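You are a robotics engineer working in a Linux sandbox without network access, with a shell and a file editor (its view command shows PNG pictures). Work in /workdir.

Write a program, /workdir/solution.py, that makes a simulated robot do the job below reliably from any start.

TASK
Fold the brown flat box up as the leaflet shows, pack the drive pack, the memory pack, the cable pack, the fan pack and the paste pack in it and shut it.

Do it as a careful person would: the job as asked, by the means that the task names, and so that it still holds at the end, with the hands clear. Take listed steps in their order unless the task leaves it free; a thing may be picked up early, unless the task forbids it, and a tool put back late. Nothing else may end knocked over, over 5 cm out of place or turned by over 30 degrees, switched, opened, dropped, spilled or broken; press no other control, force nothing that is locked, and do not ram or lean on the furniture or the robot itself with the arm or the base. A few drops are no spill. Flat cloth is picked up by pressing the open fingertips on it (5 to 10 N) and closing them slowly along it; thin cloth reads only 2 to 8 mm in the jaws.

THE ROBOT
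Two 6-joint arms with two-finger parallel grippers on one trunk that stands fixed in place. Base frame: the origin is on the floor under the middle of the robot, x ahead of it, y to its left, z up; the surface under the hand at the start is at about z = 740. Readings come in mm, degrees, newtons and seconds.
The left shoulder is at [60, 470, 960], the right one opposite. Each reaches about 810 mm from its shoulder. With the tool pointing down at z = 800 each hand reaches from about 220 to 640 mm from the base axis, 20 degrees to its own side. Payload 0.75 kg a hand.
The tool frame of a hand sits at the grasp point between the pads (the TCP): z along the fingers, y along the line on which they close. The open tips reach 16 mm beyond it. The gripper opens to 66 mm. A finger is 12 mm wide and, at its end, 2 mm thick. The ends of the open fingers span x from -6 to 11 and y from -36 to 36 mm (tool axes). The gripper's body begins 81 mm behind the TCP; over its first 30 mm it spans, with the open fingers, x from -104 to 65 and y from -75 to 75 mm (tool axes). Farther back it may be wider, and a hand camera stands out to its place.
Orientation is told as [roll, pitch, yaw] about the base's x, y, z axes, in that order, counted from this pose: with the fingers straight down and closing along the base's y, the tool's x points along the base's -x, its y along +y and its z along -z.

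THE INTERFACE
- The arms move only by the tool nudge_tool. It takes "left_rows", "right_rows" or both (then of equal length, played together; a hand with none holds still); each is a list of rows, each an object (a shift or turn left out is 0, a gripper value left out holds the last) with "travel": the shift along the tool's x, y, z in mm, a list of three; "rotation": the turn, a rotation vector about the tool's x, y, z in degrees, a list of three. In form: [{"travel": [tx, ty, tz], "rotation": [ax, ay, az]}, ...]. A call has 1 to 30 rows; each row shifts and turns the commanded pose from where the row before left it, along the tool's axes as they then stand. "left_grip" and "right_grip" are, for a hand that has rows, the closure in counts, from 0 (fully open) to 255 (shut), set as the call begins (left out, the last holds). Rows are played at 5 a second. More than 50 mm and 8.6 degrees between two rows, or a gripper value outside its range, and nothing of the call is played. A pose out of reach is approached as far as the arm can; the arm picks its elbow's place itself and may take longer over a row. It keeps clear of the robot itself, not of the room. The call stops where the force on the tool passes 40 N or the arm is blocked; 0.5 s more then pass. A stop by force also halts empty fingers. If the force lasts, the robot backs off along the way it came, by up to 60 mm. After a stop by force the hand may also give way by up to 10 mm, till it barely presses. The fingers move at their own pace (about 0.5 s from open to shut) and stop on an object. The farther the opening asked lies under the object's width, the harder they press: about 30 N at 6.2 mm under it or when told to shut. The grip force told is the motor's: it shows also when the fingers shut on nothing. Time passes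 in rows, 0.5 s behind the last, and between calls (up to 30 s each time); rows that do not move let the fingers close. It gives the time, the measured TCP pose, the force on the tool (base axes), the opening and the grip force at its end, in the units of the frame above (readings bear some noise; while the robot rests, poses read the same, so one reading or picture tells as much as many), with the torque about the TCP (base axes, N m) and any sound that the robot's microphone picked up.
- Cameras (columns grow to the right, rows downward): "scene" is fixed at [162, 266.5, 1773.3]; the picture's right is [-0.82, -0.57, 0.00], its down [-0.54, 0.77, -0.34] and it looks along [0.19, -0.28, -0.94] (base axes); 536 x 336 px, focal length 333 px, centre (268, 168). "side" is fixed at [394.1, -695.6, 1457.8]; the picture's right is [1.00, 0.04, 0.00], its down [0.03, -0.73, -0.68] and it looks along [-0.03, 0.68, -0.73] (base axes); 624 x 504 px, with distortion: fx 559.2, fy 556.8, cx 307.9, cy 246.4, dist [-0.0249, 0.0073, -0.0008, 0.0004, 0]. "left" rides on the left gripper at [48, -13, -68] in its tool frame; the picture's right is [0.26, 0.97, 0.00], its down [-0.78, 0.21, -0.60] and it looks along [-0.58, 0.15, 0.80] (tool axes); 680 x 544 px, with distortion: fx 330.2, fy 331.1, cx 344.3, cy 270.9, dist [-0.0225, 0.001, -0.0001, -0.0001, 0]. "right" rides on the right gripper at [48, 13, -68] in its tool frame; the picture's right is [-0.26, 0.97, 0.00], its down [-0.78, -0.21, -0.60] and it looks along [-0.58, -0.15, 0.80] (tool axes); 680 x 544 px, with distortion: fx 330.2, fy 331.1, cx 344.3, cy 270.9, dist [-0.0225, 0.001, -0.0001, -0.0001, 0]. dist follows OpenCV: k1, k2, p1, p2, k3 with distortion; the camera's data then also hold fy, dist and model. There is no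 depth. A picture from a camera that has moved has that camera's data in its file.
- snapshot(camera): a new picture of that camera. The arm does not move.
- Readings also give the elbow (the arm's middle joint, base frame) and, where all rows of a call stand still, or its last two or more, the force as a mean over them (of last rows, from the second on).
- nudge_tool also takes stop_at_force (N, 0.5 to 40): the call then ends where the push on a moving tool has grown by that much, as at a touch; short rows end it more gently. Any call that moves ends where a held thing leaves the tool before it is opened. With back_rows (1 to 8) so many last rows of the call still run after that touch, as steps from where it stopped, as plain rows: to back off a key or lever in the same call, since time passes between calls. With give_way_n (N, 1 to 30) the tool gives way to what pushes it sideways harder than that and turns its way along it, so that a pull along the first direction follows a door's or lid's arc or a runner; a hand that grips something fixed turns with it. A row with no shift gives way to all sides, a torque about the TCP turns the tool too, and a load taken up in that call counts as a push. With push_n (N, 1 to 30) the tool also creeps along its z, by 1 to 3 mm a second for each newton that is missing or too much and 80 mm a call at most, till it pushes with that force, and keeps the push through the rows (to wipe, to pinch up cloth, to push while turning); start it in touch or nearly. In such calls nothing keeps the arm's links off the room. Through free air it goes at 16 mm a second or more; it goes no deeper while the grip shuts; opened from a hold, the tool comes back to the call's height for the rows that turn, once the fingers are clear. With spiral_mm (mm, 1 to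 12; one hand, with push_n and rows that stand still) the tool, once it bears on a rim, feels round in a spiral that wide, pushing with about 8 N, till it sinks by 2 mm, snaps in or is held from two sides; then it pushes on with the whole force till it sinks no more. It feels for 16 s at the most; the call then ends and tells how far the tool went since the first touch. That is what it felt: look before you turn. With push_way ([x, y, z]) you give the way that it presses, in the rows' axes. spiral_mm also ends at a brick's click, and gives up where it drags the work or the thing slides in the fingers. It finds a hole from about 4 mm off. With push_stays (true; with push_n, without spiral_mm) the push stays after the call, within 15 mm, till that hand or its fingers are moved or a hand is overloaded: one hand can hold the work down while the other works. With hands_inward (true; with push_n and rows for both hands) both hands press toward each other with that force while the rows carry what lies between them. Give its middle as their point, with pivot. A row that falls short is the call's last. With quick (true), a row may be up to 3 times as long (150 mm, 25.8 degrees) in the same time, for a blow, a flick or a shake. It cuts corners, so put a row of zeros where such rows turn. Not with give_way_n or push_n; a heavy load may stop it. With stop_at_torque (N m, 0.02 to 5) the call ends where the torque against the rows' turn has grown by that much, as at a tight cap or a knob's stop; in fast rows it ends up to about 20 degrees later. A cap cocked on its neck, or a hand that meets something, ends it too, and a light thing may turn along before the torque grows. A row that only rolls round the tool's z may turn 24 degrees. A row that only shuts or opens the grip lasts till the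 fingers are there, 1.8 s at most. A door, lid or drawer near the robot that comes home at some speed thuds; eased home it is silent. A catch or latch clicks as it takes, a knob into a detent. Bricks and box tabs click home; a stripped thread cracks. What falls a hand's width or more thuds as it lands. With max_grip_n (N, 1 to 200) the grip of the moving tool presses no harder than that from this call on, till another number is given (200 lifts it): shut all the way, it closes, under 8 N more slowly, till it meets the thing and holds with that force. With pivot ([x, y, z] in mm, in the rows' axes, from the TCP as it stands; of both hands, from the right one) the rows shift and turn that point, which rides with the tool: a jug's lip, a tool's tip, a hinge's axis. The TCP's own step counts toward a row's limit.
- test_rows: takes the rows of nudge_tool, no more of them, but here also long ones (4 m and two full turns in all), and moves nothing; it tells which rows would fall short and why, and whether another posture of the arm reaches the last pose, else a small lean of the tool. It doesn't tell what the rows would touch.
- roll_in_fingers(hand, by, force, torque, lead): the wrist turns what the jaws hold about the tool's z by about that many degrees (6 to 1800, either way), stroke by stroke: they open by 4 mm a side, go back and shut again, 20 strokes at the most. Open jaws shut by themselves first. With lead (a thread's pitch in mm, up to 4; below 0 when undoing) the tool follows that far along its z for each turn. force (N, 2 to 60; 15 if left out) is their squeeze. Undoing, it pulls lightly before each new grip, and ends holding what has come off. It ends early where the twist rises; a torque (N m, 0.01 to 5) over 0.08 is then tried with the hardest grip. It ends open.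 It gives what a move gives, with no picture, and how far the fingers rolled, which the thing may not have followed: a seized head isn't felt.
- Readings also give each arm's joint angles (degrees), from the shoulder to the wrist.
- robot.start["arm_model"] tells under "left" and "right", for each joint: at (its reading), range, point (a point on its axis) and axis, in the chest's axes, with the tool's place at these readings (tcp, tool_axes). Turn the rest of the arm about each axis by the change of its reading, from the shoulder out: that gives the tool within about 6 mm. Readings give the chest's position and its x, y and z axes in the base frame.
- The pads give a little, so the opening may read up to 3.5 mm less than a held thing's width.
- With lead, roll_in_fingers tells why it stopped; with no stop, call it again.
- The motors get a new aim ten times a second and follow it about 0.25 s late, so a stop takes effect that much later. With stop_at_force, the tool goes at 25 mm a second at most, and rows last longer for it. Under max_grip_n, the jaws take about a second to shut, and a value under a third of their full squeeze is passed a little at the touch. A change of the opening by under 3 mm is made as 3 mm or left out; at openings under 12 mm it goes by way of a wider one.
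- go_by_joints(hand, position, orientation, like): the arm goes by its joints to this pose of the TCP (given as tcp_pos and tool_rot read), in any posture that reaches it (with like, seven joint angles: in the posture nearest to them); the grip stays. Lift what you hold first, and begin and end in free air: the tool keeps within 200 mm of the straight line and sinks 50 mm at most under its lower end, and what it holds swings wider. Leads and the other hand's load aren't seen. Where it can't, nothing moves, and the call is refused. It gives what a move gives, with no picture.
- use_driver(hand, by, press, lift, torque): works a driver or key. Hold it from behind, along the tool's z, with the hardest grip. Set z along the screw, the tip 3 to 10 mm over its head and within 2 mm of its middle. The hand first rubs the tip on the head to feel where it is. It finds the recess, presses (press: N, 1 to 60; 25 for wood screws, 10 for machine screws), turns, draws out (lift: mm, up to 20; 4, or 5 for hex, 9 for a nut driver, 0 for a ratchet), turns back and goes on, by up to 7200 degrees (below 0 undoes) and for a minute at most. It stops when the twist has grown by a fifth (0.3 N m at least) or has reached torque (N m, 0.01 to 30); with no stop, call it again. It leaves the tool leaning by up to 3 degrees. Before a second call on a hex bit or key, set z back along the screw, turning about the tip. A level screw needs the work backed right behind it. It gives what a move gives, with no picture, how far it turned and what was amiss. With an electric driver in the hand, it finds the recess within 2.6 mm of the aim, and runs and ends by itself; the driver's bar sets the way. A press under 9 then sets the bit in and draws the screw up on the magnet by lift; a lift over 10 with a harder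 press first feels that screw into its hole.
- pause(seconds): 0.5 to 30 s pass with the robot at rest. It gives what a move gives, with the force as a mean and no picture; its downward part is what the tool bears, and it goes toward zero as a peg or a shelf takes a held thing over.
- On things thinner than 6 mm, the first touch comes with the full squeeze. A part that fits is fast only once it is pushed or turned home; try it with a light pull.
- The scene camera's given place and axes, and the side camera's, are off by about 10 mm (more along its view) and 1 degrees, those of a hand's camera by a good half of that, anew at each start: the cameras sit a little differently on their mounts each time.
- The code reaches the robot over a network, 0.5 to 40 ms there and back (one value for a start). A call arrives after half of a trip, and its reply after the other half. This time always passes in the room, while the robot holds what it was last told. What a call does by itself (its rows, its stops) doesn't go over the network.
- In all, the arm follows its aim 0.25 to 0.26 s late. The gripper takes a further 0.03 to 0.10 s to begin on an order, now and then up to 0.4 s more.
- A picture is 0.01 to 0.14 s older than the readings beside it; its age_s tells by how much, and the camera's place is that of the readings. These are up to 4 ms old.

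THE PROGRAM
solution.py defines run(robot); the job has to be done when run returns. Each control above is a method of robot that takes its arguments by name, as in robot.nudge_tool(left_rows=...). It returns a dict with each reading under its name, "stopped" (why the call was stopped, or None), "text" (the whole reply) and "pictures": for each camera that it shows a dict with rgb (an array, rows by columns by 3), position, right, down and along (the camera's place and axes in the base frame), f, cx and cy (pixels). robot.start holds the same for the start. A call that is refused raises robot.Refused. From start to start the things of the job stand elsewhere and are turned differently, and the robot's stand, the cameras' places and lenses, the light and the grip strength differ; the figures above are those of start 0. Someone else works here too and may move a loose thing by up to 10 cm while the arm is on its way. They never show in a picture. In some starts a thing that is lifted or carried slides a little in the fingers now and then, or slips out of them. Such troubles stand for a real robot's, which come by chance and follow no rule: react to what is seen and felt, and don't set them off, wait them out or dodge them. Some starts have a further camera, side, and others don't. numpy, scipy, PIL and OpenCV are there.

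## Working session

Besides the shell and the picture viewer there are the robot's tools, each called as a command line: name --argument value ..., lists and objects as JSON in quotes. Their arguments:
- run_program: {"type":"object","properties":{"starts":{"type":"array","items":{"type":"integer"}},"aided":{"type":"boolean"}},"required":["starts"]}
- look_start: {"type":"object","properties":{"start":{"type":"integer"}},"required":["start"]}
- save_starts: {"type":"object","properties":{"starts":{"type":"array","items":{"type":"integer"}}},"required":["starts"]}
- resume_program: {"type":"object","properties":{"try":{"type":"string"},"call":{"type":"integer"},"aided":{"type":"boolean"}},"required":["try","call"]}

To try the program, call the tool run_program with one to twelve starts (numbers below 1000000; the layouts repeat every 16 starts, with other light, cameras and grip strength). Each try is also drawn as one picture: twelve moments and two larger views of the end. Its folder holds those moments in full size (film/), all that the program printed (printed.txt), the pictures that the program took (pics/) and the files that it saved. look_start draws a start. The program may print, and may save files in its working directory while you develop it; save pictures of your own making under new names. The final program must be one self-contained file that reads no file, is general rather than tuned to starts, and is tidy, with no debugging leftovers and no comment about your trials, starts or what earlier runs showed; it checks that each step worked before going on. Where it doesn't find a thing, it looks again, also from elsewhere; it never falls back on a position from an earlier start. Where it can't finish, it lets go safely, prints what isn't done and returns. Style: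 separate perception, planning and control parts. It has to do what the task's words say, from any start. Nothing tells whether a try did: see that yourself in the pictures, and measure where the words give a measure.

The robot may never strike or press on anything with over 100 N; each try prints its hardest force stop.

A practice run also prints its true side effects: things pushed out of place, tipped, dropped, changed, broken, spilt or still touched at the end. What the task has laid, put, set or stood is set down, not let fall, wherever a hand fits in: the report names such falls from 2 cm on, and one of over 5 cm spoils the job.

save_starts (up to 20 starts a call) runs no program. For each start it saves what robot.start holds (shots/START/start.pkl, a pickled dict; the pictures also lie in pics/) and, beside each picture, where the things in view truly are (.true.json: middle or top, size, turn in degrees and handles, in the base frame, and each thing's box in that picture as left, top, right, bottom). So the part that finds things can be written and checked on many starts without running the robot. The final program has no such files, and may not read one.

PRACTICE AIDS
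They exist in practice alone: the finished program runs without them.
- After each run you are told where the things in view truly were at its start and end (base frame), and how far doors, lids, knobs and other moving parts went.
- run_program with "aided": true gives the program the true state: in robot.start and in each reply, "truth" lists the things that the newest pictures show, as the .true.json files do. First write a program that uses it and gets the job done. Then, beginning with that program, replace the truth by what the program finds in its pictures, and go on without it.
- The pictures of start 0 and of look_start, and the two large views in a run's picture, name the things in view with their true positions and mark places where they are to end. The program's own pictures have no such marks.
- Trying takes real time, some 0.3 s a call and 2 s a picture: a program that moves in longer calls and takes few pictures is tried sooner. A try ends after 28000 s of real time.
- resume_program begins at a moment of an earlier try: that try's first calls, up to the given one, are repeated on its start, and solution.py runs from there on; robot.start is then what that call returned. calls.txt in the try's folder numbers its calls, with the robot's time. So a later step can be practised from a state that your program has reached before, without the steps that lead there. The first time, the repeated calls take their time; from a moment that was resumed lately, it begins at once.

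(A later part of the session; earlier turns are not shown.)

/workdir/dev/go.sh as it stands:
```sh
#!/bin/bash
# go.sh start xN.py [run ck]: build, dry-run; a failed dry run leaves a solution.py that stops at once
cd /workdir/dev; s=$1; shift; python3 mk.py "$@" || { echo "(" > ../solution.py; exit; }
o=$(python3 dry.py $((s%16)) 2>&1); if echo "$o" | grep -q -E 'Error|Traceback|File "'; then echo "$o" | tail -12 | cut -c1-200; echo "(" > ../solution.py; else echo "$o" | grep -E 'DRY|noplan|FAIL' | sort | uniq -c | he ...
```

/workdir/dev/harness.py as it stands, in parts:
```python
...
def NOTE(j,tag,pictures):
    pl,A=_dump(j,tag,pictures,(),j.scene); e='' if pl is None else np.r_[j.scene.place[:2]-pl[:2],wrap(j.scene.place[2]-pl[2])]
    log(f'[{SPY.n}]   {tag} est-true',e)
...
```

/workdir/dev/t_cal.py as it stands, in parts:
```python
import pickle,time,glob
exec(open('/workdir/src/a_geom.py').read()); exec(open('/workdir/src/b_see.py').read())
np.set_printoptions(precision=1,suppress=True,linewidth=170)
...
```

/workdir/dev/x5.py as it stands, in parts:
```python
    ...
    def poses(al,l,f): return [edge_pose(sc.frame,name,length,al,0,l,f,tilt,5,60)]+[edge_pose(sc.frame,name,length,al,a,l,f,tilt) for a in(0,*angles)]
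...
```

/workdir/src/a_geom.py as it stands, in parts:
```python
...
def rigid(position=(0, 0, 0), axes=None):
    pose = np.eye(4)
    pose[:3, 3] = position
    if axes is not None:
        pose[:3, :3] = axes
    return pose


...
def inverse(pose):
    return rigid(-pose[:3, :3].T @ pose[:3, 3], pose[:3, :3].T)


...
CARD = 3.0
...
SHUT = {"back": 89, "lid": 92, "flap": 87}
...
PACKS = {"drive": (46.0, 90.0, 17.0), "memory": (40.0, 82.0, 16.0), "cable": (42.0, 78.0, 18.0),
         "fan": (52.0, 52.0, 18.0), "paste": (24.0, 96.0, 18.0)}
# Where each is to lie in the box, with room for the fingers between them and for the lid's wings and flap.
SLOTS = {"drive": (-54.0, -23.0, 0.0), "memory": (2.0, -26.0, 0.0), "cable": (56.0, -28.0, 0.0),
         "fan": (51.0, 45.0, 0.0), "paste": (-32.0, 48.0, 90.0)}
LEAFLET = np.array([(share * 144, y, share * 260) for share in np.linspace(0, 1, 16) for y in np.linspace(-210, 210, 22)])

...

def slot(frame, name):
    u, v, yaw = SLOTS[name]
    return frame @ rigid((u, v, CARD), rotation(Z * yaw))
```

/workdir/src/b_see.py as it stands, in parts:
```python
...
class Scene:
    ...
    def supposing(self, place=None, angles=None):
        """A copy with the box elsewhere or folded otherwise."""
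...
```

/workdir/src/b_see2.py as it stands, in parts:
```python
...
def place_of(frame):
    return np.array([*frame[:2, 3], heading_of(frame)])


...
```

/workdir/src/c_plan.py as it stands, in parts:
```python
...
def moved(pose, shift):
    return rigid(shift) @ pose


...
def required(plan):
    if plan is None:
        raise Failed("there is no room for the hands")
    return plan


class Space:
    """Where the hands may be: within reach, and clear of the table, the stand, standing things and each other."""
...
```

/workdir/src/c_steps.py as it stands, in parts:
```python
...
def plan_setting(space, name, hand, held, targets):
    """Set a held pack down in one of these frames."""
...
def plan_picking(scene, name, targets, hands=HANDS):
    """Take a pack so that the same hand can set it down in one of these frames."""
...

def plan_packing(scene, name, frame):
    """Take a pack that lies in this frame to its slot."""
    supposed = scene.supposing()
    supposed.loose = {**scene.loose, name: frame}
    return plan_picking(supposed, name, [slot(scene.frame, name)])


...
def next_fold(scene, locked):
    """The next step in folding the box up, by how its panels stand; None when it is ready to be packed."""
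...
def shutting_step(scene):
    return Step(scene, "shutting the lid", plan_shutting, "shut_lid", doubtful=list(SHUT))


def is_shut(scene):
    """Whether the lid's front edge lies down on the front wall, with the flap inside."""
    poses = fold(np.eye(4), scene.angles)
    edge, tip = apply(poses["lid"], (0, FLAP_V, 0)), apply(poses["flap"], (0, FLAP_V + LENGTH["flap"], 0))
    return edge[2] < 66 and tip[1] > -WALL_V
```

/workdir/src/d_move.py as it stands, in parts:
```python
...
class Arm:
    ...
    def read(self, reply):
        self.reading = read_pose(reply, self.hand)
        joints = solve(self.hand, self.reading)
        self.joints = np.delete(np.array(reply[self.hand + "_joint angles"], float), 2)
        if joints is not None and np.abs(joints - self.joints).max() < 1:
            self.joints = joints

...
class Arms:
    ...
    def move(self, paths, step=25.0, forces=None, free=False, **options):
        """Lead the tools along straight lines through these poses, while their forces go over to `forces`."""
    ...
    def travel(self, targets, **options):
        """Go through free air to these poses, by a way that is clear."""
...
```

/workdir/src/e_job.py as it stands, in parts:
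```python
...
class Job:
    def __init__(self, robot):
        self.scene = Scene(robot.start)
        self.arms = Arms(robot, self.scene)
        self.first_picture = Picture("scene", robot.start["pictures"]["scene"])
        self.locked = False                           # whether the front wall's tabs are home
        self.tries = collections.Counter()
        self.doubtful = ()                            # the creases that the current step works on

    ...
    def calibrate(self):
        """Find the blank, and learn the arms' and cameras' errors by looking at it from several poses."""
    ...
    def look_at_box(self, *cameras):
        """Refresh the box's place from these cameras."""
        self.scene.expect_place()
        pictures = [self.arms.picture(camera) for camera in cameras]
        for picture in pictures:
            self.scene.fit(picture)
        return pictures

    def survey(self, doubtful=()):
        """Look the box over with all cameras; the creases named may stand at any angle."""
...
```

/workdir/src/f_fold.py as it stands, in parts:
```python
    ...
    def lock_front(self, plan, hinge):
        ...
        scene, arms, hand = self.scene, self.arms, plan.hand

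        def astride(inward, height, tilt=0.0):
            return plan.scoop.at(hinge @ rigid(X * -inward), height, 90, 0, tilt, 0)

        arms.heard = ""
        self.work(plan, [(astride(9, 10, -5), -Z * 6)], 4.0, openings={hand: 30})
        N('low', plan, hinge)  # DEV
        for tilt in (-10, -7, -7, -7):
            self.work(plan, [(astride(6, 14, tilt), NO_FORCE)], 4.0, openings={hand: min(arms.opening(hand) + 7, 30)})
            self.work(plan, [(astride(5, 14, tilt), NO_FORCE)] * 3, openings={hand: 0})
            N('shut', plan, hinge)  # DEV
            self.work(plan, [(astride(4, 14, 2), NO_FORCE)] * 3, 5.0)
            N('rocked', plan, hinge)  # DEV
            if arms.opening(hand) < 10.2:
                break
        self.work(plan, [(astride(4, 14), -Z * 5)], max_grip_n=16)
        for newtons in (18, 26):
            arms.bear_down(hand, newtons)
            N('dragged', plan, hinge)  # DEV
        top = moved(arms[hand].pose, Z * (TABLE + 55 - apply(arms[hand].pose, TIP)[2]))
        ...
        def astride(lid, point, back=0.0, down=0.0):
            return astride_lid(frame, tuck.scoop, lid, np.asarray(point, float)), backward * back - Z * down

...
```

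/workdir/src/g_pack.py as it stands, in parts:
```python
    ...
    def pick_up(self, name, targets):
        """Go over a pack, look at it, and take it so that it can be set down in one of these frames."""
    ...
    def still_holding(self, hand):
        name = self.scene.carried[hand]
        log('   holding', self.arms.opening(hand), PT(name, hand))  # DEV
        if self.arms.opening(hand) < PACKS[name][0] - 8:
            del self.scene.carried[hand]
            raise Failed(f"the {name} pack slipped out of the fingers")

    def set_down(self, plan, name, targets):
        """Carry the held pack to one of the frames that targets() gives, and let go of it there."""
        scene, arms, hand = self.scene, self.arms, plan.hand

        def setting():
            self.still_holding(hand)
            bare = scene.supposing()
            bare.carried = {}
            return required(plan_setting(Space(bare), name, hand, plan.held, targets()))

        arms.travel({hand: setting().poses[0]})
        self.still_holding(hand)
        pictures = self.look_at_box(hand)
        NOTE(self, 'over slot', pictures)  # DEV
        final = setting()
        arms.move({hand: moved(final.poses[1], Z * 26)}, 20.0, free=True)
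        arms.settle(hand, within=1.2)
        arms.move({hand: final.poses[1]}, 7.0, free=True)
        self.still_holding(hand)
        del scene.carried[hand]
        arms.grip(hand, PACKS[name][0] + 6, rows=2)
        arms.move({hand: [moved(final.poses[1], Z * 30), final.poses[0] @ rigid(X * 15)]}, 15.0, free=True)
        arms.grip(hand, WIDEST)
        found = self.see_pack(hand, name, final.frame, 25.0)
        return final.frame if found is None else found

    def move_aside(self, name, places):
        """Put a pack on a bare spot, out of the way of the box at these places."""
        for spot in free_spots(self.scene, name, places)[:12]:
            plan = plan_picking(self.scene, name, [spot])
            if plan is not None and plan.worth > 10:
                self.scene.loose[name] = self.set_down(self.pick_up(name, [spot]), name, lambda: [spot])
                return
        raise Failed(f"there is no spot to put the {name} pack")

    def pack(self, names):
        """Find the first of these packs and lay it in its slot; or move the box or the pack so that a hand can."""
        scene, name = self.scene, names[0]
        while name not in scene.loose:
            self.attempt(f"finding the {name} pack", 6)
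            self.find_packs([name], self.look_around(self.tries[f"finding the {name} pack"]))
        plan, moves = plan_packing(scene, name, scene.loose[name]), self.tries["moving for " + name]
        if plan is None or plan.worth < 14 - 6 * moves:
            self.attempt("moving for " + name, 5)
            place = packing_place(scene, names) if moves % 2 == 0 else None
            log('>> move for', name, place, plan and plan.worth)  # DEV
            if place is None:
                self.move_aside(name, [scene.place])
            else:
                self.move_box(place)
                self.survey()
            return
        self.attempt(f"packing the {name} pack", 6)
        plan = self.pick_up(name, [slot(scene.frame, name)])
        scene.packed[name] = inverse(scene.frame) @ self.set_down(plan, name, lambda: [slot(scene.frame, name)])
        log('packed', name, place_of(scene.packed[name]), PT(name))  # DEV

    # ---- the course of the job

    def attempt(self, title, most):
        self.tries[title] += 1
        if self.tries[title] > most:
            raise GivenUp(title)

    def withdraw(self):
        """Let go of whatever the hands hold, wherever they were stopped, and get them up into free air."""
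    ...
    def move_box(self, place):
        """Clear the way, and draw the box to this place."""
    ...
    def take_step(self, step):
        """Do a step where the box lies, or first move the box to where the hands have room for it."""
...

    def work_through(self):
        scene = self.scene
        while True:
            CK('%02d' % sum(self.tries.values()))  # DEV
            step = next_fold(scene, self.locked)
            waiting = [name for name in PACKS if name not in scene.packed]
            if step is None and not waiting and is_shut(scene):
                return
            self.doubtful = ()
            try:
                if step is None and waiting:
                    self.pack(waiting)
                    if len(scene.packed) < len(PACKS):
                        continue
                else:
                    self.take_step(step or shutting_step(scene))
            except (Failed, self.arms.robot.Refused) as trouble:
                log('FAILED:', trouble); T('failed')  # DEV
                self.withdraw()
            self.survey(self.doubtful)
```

```bash
cd /workdir; python3 - <<'E'
import re
def sub(f,a,b):
    s=open(f).read(); assert s.count(a)==1,(f,a,s.count(a)); open(f,'w').write(s.replace(a,b))
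sub('src/f_fold.py',"for tilt in (-10, -7, -7, -7):","for tilt in [-10] + [-7] * 6:")
sub('src/f_fold.py',"[(astride(4, 14, 2), NO_FORCE)] * 3, 5.0)","[(astride(4, 14, 5), NO_FORCE)] * 3, 5.0)")
sub('src/a_geom.py','"fan": (51.0, 45.0, 0.0), "paste": (-32.0, 48.0, 90.0)}','"fan": (54.0, 45.0, 0.0), "paste": (-35.0, 48.0, 90.0)}')
sub('src/c_steps.py','"shut_lid", doubtful=list(SHUT))','"shut_lid", enough=12.0, doubtful=list(SHUT))')
s=open('src/g_pack.py').read()
i=s.index("    def work_through(self):")
s=s[:i]+'''    def go_on(self):
        """Do the next thing that the job needs; False when there is none."""
        scene = self.scene
        if self.doubtful is not None:
            self.survey(self.doubtful)
            self.doubtful = None
        CK('%02d' % sum(self.tries.values()))  # DEV
        step = next_fold(scene, self.locked)
        waiting = [name for name in PACKS if name not in scene.packed]
        if step is None and not waiting and is_shut(scene):
            return False
        self.doubtful = ()
        if step is None and waiting:
            self.pack(waiting)
        else:
            self.take_step(step or shutting_step(scene))
        return True

    def work_through(self):
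        while True:
            try:
                if not self.go_on():
                    return
            except (Failed, self.arms.robot.Refused) as trouble:
                log('FAILED:', trouble); T('failed')  # DEV
                self.attempt("getting over mishaps", 25)
                self.withdraw()
'''
s=s.replace('''                self.move_box(place)
                self.survey()
            return''','''                self.move_box(place)
            return''')
s=s.replace('''        log('packed', name, place_of(scene.packed[name]), PT(name))  # DEV
''','''        log('packed', name, place_of(scene.packed[name]), PT(name))  # DEV
        self.doubtful = None if names[1:] else ()
''')
open('src/g_pack.py','w').write(s)
sub('src/e_job.py',"self.doubtful = ()                            # the creases that the current step works on","self.doubtful = None                          # the creases worked on since the box was last looked over")
E
grep -n -A22 'see fan 0.6' runs/059_start4/log.txt | cut -c1-200; cat > dev/y1.py <<'E'
_at=Job.attempt
Job.attempt=lambda s,title,most: _at(s,title,min(most,3) if not title.startswith('getting') else 8)
def main(j):
    if RESUME is None: j.calibrate(); B('cal'); T('cal'); log('leaflet',place_of(j.scene.leaflet),'bare',len(j.scene.bare))
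    try: j.work_through(); log('DONE',SPY.clock,SPY.n,SPY.pics)
    except GivenUp as e: log('GIVEN UP',e)
E
time dev/go.sh 4 y1.py
```

```text
128:see fan 0.6 [ 397.8 -422.1  -27. ] true [403.0, -420.0, 749.0] 151.0 tilt 0
129-see fan 0.7 [ 399.8 -420.4  -30.5] true [403.0, -420.0, 749.0] 151.0 tilt 0
130-pick fan right lean -30 27.9
131-   gripped 50.6 13.5 inhand [ 4.  2. 15.] tilt 0
132-   holding 50.6 inhand [ 4.  1. 15.] tilt 1
133-   holding 50.6 inhand [ 1. -3. 19.] tilt 2
134-[519]   over slot est-true [-1.7  1.   2.4]
135-   holding 50.6 inhand [ 1. -3. 19.] tilt 2
136-   holding 50.8 inhand [-2. -4. 17.] tilt 32
137-see fan 0.7 [447.2  51.2 -88.6] true [451.0, 54.0, 752.0] 2.0 tilt 0
138-packed fan [ 55.2  57.3 -94.7] true [451.0, 54.0, 752.0] 2.0 tilt 0
139-CK 22 528
140-see paste 0.8 [365.9 413.9 128. ] true [371.0, 415.0, 749.0] 127.0 tilt 0
141-pick paste left lean 0 39.8
142-   gripped 22.7 13.6 inhand [-2. -1. 12.] tilt 0
143-   holding 22.7 inhand [-2. -1. 12.] tilt 0
144-   holding 22.7 inhand [-1.  1. 12.] tilt 1
145-[541]   over slot est-true [-3.   1.2 -0.1]
146-   holding 22.7 inhand [-1.  1. 13.] tilt 1
147-   holding 22.9 inhand [-2.  2. 12.] tilt 11
148-see paste 0.6 [373.1  34.3  96.4] true [376.0, 36.0, 761.0] 96.0 tilt 11
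149-packed paste [-23.3  49.1  88. ] true [376.0, 36.0, 761.0] 96.0 tilt 11
150-[551] t=824 SURVEY true [411. -10.   7.] was [-3.   1.2 -0.1] fit [-2.2 -2.   0. ] wing-=93 lid=-2 flap=50 front ear-=90 back ear-=93 ridge=83 back=29 side-=89 front=90 | unseen []
built
real	1m12.126s
user	1m9.714s
sys	0m0.504s
```

```bash
cd /workdir
cat > dev/ed.py <<'E'
def sub(f,a,b):
    f='/workdir/src/'+f if '/' not in f else f
    s=open(f).read(); assert s.count(a)==1,(f,a[:60],s.count(a)); open(f,'w').write(s.replace(a,b))
def between(f,a,b,new):
    f='/workdir/src/'+f if '/' not in f else f
    s=open(f).read(); assert s.count(a)==1,(f,a[:60],s.count(a)); i=s.index(a); j=len(s) if b is None else s.index(b,i+1); open(f,'w').write(s[:i]+new+s[j:])
E
python3 - <<'E'
exec(open('/workdir/dev/ed.py').read())
between('a_geom.py','# Where each is to lie in the box','LEAFLET =','''COLUMNS = (-59.0, 0.0, 59.0)      # where across the floor three of them lie, with room for the fingers; two go on top
''')
between('a_geom.py','\n\ndef slot(frame, name):',None,'')
sub('c_steps.py','''def plan_packing(scene, name, frame):
    """Take a pack that lies in this frame to its slot."""''','''def slots(scene):
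    """The frames in which the next pack may be laid: on the box's floor while there is room, then on another pack."""
    piles = {u: [] for u in COLUMNS}
    for name, frame in scene.packed.items():
        piles[min(COLUMNS, key=lambda u: abs(u - frame[0, 3]))].append(PACKS[name][2])
    layer = min(len(pile) for pile in piles.values())
    return [scene.frame @ rigid((u * (1 - 0.1 * layer), 0, CARD + sum(pile))) for u, pile in piles.items() if len(pile) == layer]


def plan_packing(scene, name, frame):
    """Take a pack that lies in this frame into the box."""''')
sub('c_steps.py','plan_picking(supposed, name, [slot(scene.frame, name)])','plan_picking(supposed, name, slots(scene))')
between('g_pack.py','    def set_down(self, plan, name, targets):','        arms.move({hand: moved(final.poses[1], Z * 26)}','''    def set_down(self, plan, name, targets, in_box=False):
        """Carry the held pack to one of these frames and let go of it there; tells the frame in which it then lies."""
        scene, arms, hand = self.scene, self.arms, plan.hand

        def setting(frames):
            self.still_holding(hand)
            bare = scene.supposing()
            bare.carried = {}
            return required(plan_setting(Space(bare), name, hand, plan.held, frames))

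        final, believed = setting(targets), scene.frame
        arms.travel({hand: final.poses[0]})
        self.still_holding(hand)
        if in_box:
            pictures = self.look_at_box(hand)
            NOTE(self, 'over slot', pictures)  # DEV
            final = setting([scene.frame @ inverse(believed) @ final.frame])
''')
sub('g_pack.py','self.set_down(self.pick_up(name, [spot]), name, lambda: [spot])','self.set_down(self.pick_up(name, [spot]), name, [spot])')
sub('g_pack.py','''        plan = self.pick_up(name, [slot(scene.frame, name)])
        scene.packed[name] = inverse(scene.frame) @ self.set_down(plan, name, lambda: [slot(scene.frame, name)])
''','''        frame = self.set_down(self.pick_up(name, slots(scene)), name, slots(scene), in_box=True)
        scene.packed[name] = inverse(scene.frame) @ frame
''')
E
grep -n 'slot(' src/*.py dev/dry.py; time dev/go.sh 4 y1.py; grep -E '>>|packed' /tmp/dry4/log.txt | cut -c1-150 | tail -22; cat dev/dry.py | head -80
```

```text
built
>> bending the sides worth 7.2
>> raising side+ worth 13.9
>> raising side- worth 16.5
>> move for folding front ear+ [435.2 -59.8 -15.8] -> [418. -45.   7.] None
>> folding front ear+ worth 28.7
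>> folding front ear- worth 34.9
>> folding back ear+ worth 25.8
>> folding back ear- worth 15.4
>> rolling the front wall worth 36.5
>> bending flap worth 39.6
>> bending wing+ worth 36.9
>> raising wing+ worth 15.7
>> bending wing- worth 35.3
>> move for raising wing- [418. -45.   7.] -> [418. -70.   0.] None
>> raising wing- worth 13.9
>> raising the lid worth 39.6
packed drive [0. 0. 0.] 
packed memory [-59.   0.   0.] 
packed cable [ 59.  -0. 180.] 
packed fan [-53.1   0.    0. ] 
packed paste [0. 0. 0.] 
>> shutting the lid worth 19.2
"""dry.py [start]: run solution.py against a perfect kinematic robot whose pictures show the program's own belief"""
import sys,os,pickle,numpy as np,cv2
D_='/tmp/dry%s'%(sys.argv[1] if len(sys.argv)>1 else ''); os.makedirs(D_,exist_ok=True); os.chdir(D_)
G={'__name__':'sol'}; exec(compile(open('/workdir/solution.py').read(),'solution.py','exec'),G)
from scipy.spatial.transform import Rotation as Rot
st=pickle.load(open(f'/workdir/shots/{sys.argv[1] if len(sys.argv)>1 else 5}/start.pkl','rb'))
import glob,json,inspect,time
def shut_width(h):
    for f in inspect.stack(0):
        L=f.frame.f_locals
        if f.function=='pick_up': return G['PACKS'][L['name']][0]-1.5
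        if f.function=='pinch': return 8.2 if L['thick'] else 1.8
    return 1.5
def truth0():
    D={}
    for f in glob.glob(f'/workdir/shots/{sys.argv[1] if len(sys.argv)>1 else 5}/pics/*.true.json'):
        d=json.load(open(f)); d=d if isinstance(d,list) else [v for v in d.values() if isinstance(v,list)][0]
        D.update({x['name']:x for x in d})
    return D
def find_packs(self,names,pictures):
    D=truth0()
    for n in names:
        t=D.get(n+' pack')
        if t: self.scene.loose[n]=G['box_frame'](*t['centre'][:2],t['yaw']+(90 if t['size'][0]>t['size'][1] else 0))
        else: G['log']('DRY: no pack',n); self.scene.packed[n]=np.eye(4)
G['Job'].find_packs=find_packs
G['Job'].see_pack=lambda self,hand,name,near,reach=0:near
G['bare_table']=lambda sc,p:np.array([(x,y) for x in range(260,700,6) for y in range(-480,520,6)],float)
G['Scene'].fit_=G['Scene'].fit
G['Scene'].fit=lambda s,p:(50,0) if G['JOB'].scene.leaflet is not None else s.fit_(p)
class Fake:
    class Refused(Exception): pass
    def __init__(s):
        s.start=st; s.P={h:G['read_pose'](st,h) for h in G['HANDS']}; s.w={h:66. for h in s.P}; s.t=0; s.sync=G['RESUME'] is not None
        s.M={h:G['inverse'](s.P[h])@G['Picture'](h,st['pictures'][h]).given for h in s.P}
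    def fix(s):
        if s.sync:
            s.sync=False; A=pickle.loads(G['base64'].b64decode(G['RESUME']))[1]
            for h in s.P: s.P[h]=A['arm'][h]['aim'].copy(); s.w[h]=A['arms']['reply'][h+'_grip_width']
    def q(s,h):
        q=G['solve'](h,s.P[h]); return q+G['SAG']-G['STICTION']*G['JOB'].arms[h].way
    def truth(s):
        p=G['JOB'].scene.place; return [{'name':'brown flat box','centre':[p[0],p[1],741],'yaw':p[2],'tilt':0}]
    def reply(s):
        r={'clock':s.t,'text':'clock'+('\nclock heard: click, click' if any(f.function=='lock_front' for f in inspect.stack(0)) else ''),'stopped':None,'truth':s.truth()}
        for h in s.P:
            q=s.q(h); P=G['forward'](h,q)[0]
            r.update({h+'_tcp_pos':P[:3,3].tolist(),h+'_tool_rot':Rot.from_matrix(P[:3,:3]@G['TOOL_AT_ZERO']).as_euler('xyz',degrees=True).tolist(),h+'_force':[0,0,0],h+'_wrist_torque':[0,0,0],h+'_grip_width':s.w[h],h+'_gripper_force':0,h+'_joint angles':np.insert(q,2,0).tolist()})
        return r
    def nudge_tool(s,**k):
        s.fix()
        for h in s.P:
            for r in k.get(h+'_rows',[]):
                assert np.linalg.norm(r['travel'])<=50 and np.linalg.norm(r['rotation'])<=8.6
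                s.P[h]=G['nudged'](s.P[h],np.r_[r['travel'],r['rotation']]); q=G['solve'](h,s.P[h])
                if q is None or (q<G['JOINT_RANGE'][0]-5).any() or (q>G['JOINT_RANGE'][1]+5).any(): G['log']('DRY: row out of range',h,q)
            if h+'_grip' in k:
                w=66*(1-k[h+'_grip']/255); s.w[h]=w if w>1 else shut_width(h)
        s.t+=.5+.2*max(len(k.get(h+'_rows',[])) for h in s.P); return s.reply()
    def go_by_joints(s,hand,position,orientation,like=None):
        s.fix(); s.P[hand]=G['read_pose']({hand+'_tcp_pos':position,hand+'_tool_rot':orientation},hand); s.t+=2; return s.reply()
    def pause(s,seconds): s.fix(); s.t+=seconds; return s.reply()
    def snapshot(s,camera):
        s.fix(); d=dict(st['pictures'][camera]); sc=G['JOB'].scene
        if camera in s.P:
            C=G['forward'](camera,s.q(camera))[0]@s.M[camera]; d.update(position=C[:3,3],right=C[:3,0],down=C[:3,1],along=C[:3,2])
        if (camera in s.P or 'scene' in sc.tones) and 'left' not in sc.tones:
            p=G['Picture'](camera,d); m=G['draw_solids'](p,sc.camera(p),sc.solids()); t,c=sc.tones.get(camera,(-.12,.15))
            col=lambda f:np.array([100+155*f,100,100-155*f]); d['rgb']=np.where(m[...,None]>0,col(c),col(t)).astype(np.uint8)
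        return {'pictures':{camera:d},'text':'','truth':s.truth()}
G['run'](Fake()); G['_LOG'].close(); L=open('log.txt').read().split('\n')
print('\n'.join(l for l in L if len(sys.argv)>2 or not l.startswith(('     ','[','cal ')) or 'File' in l))
real	1m11.644s
user	1m9.857s
sys	0m0.429s
```

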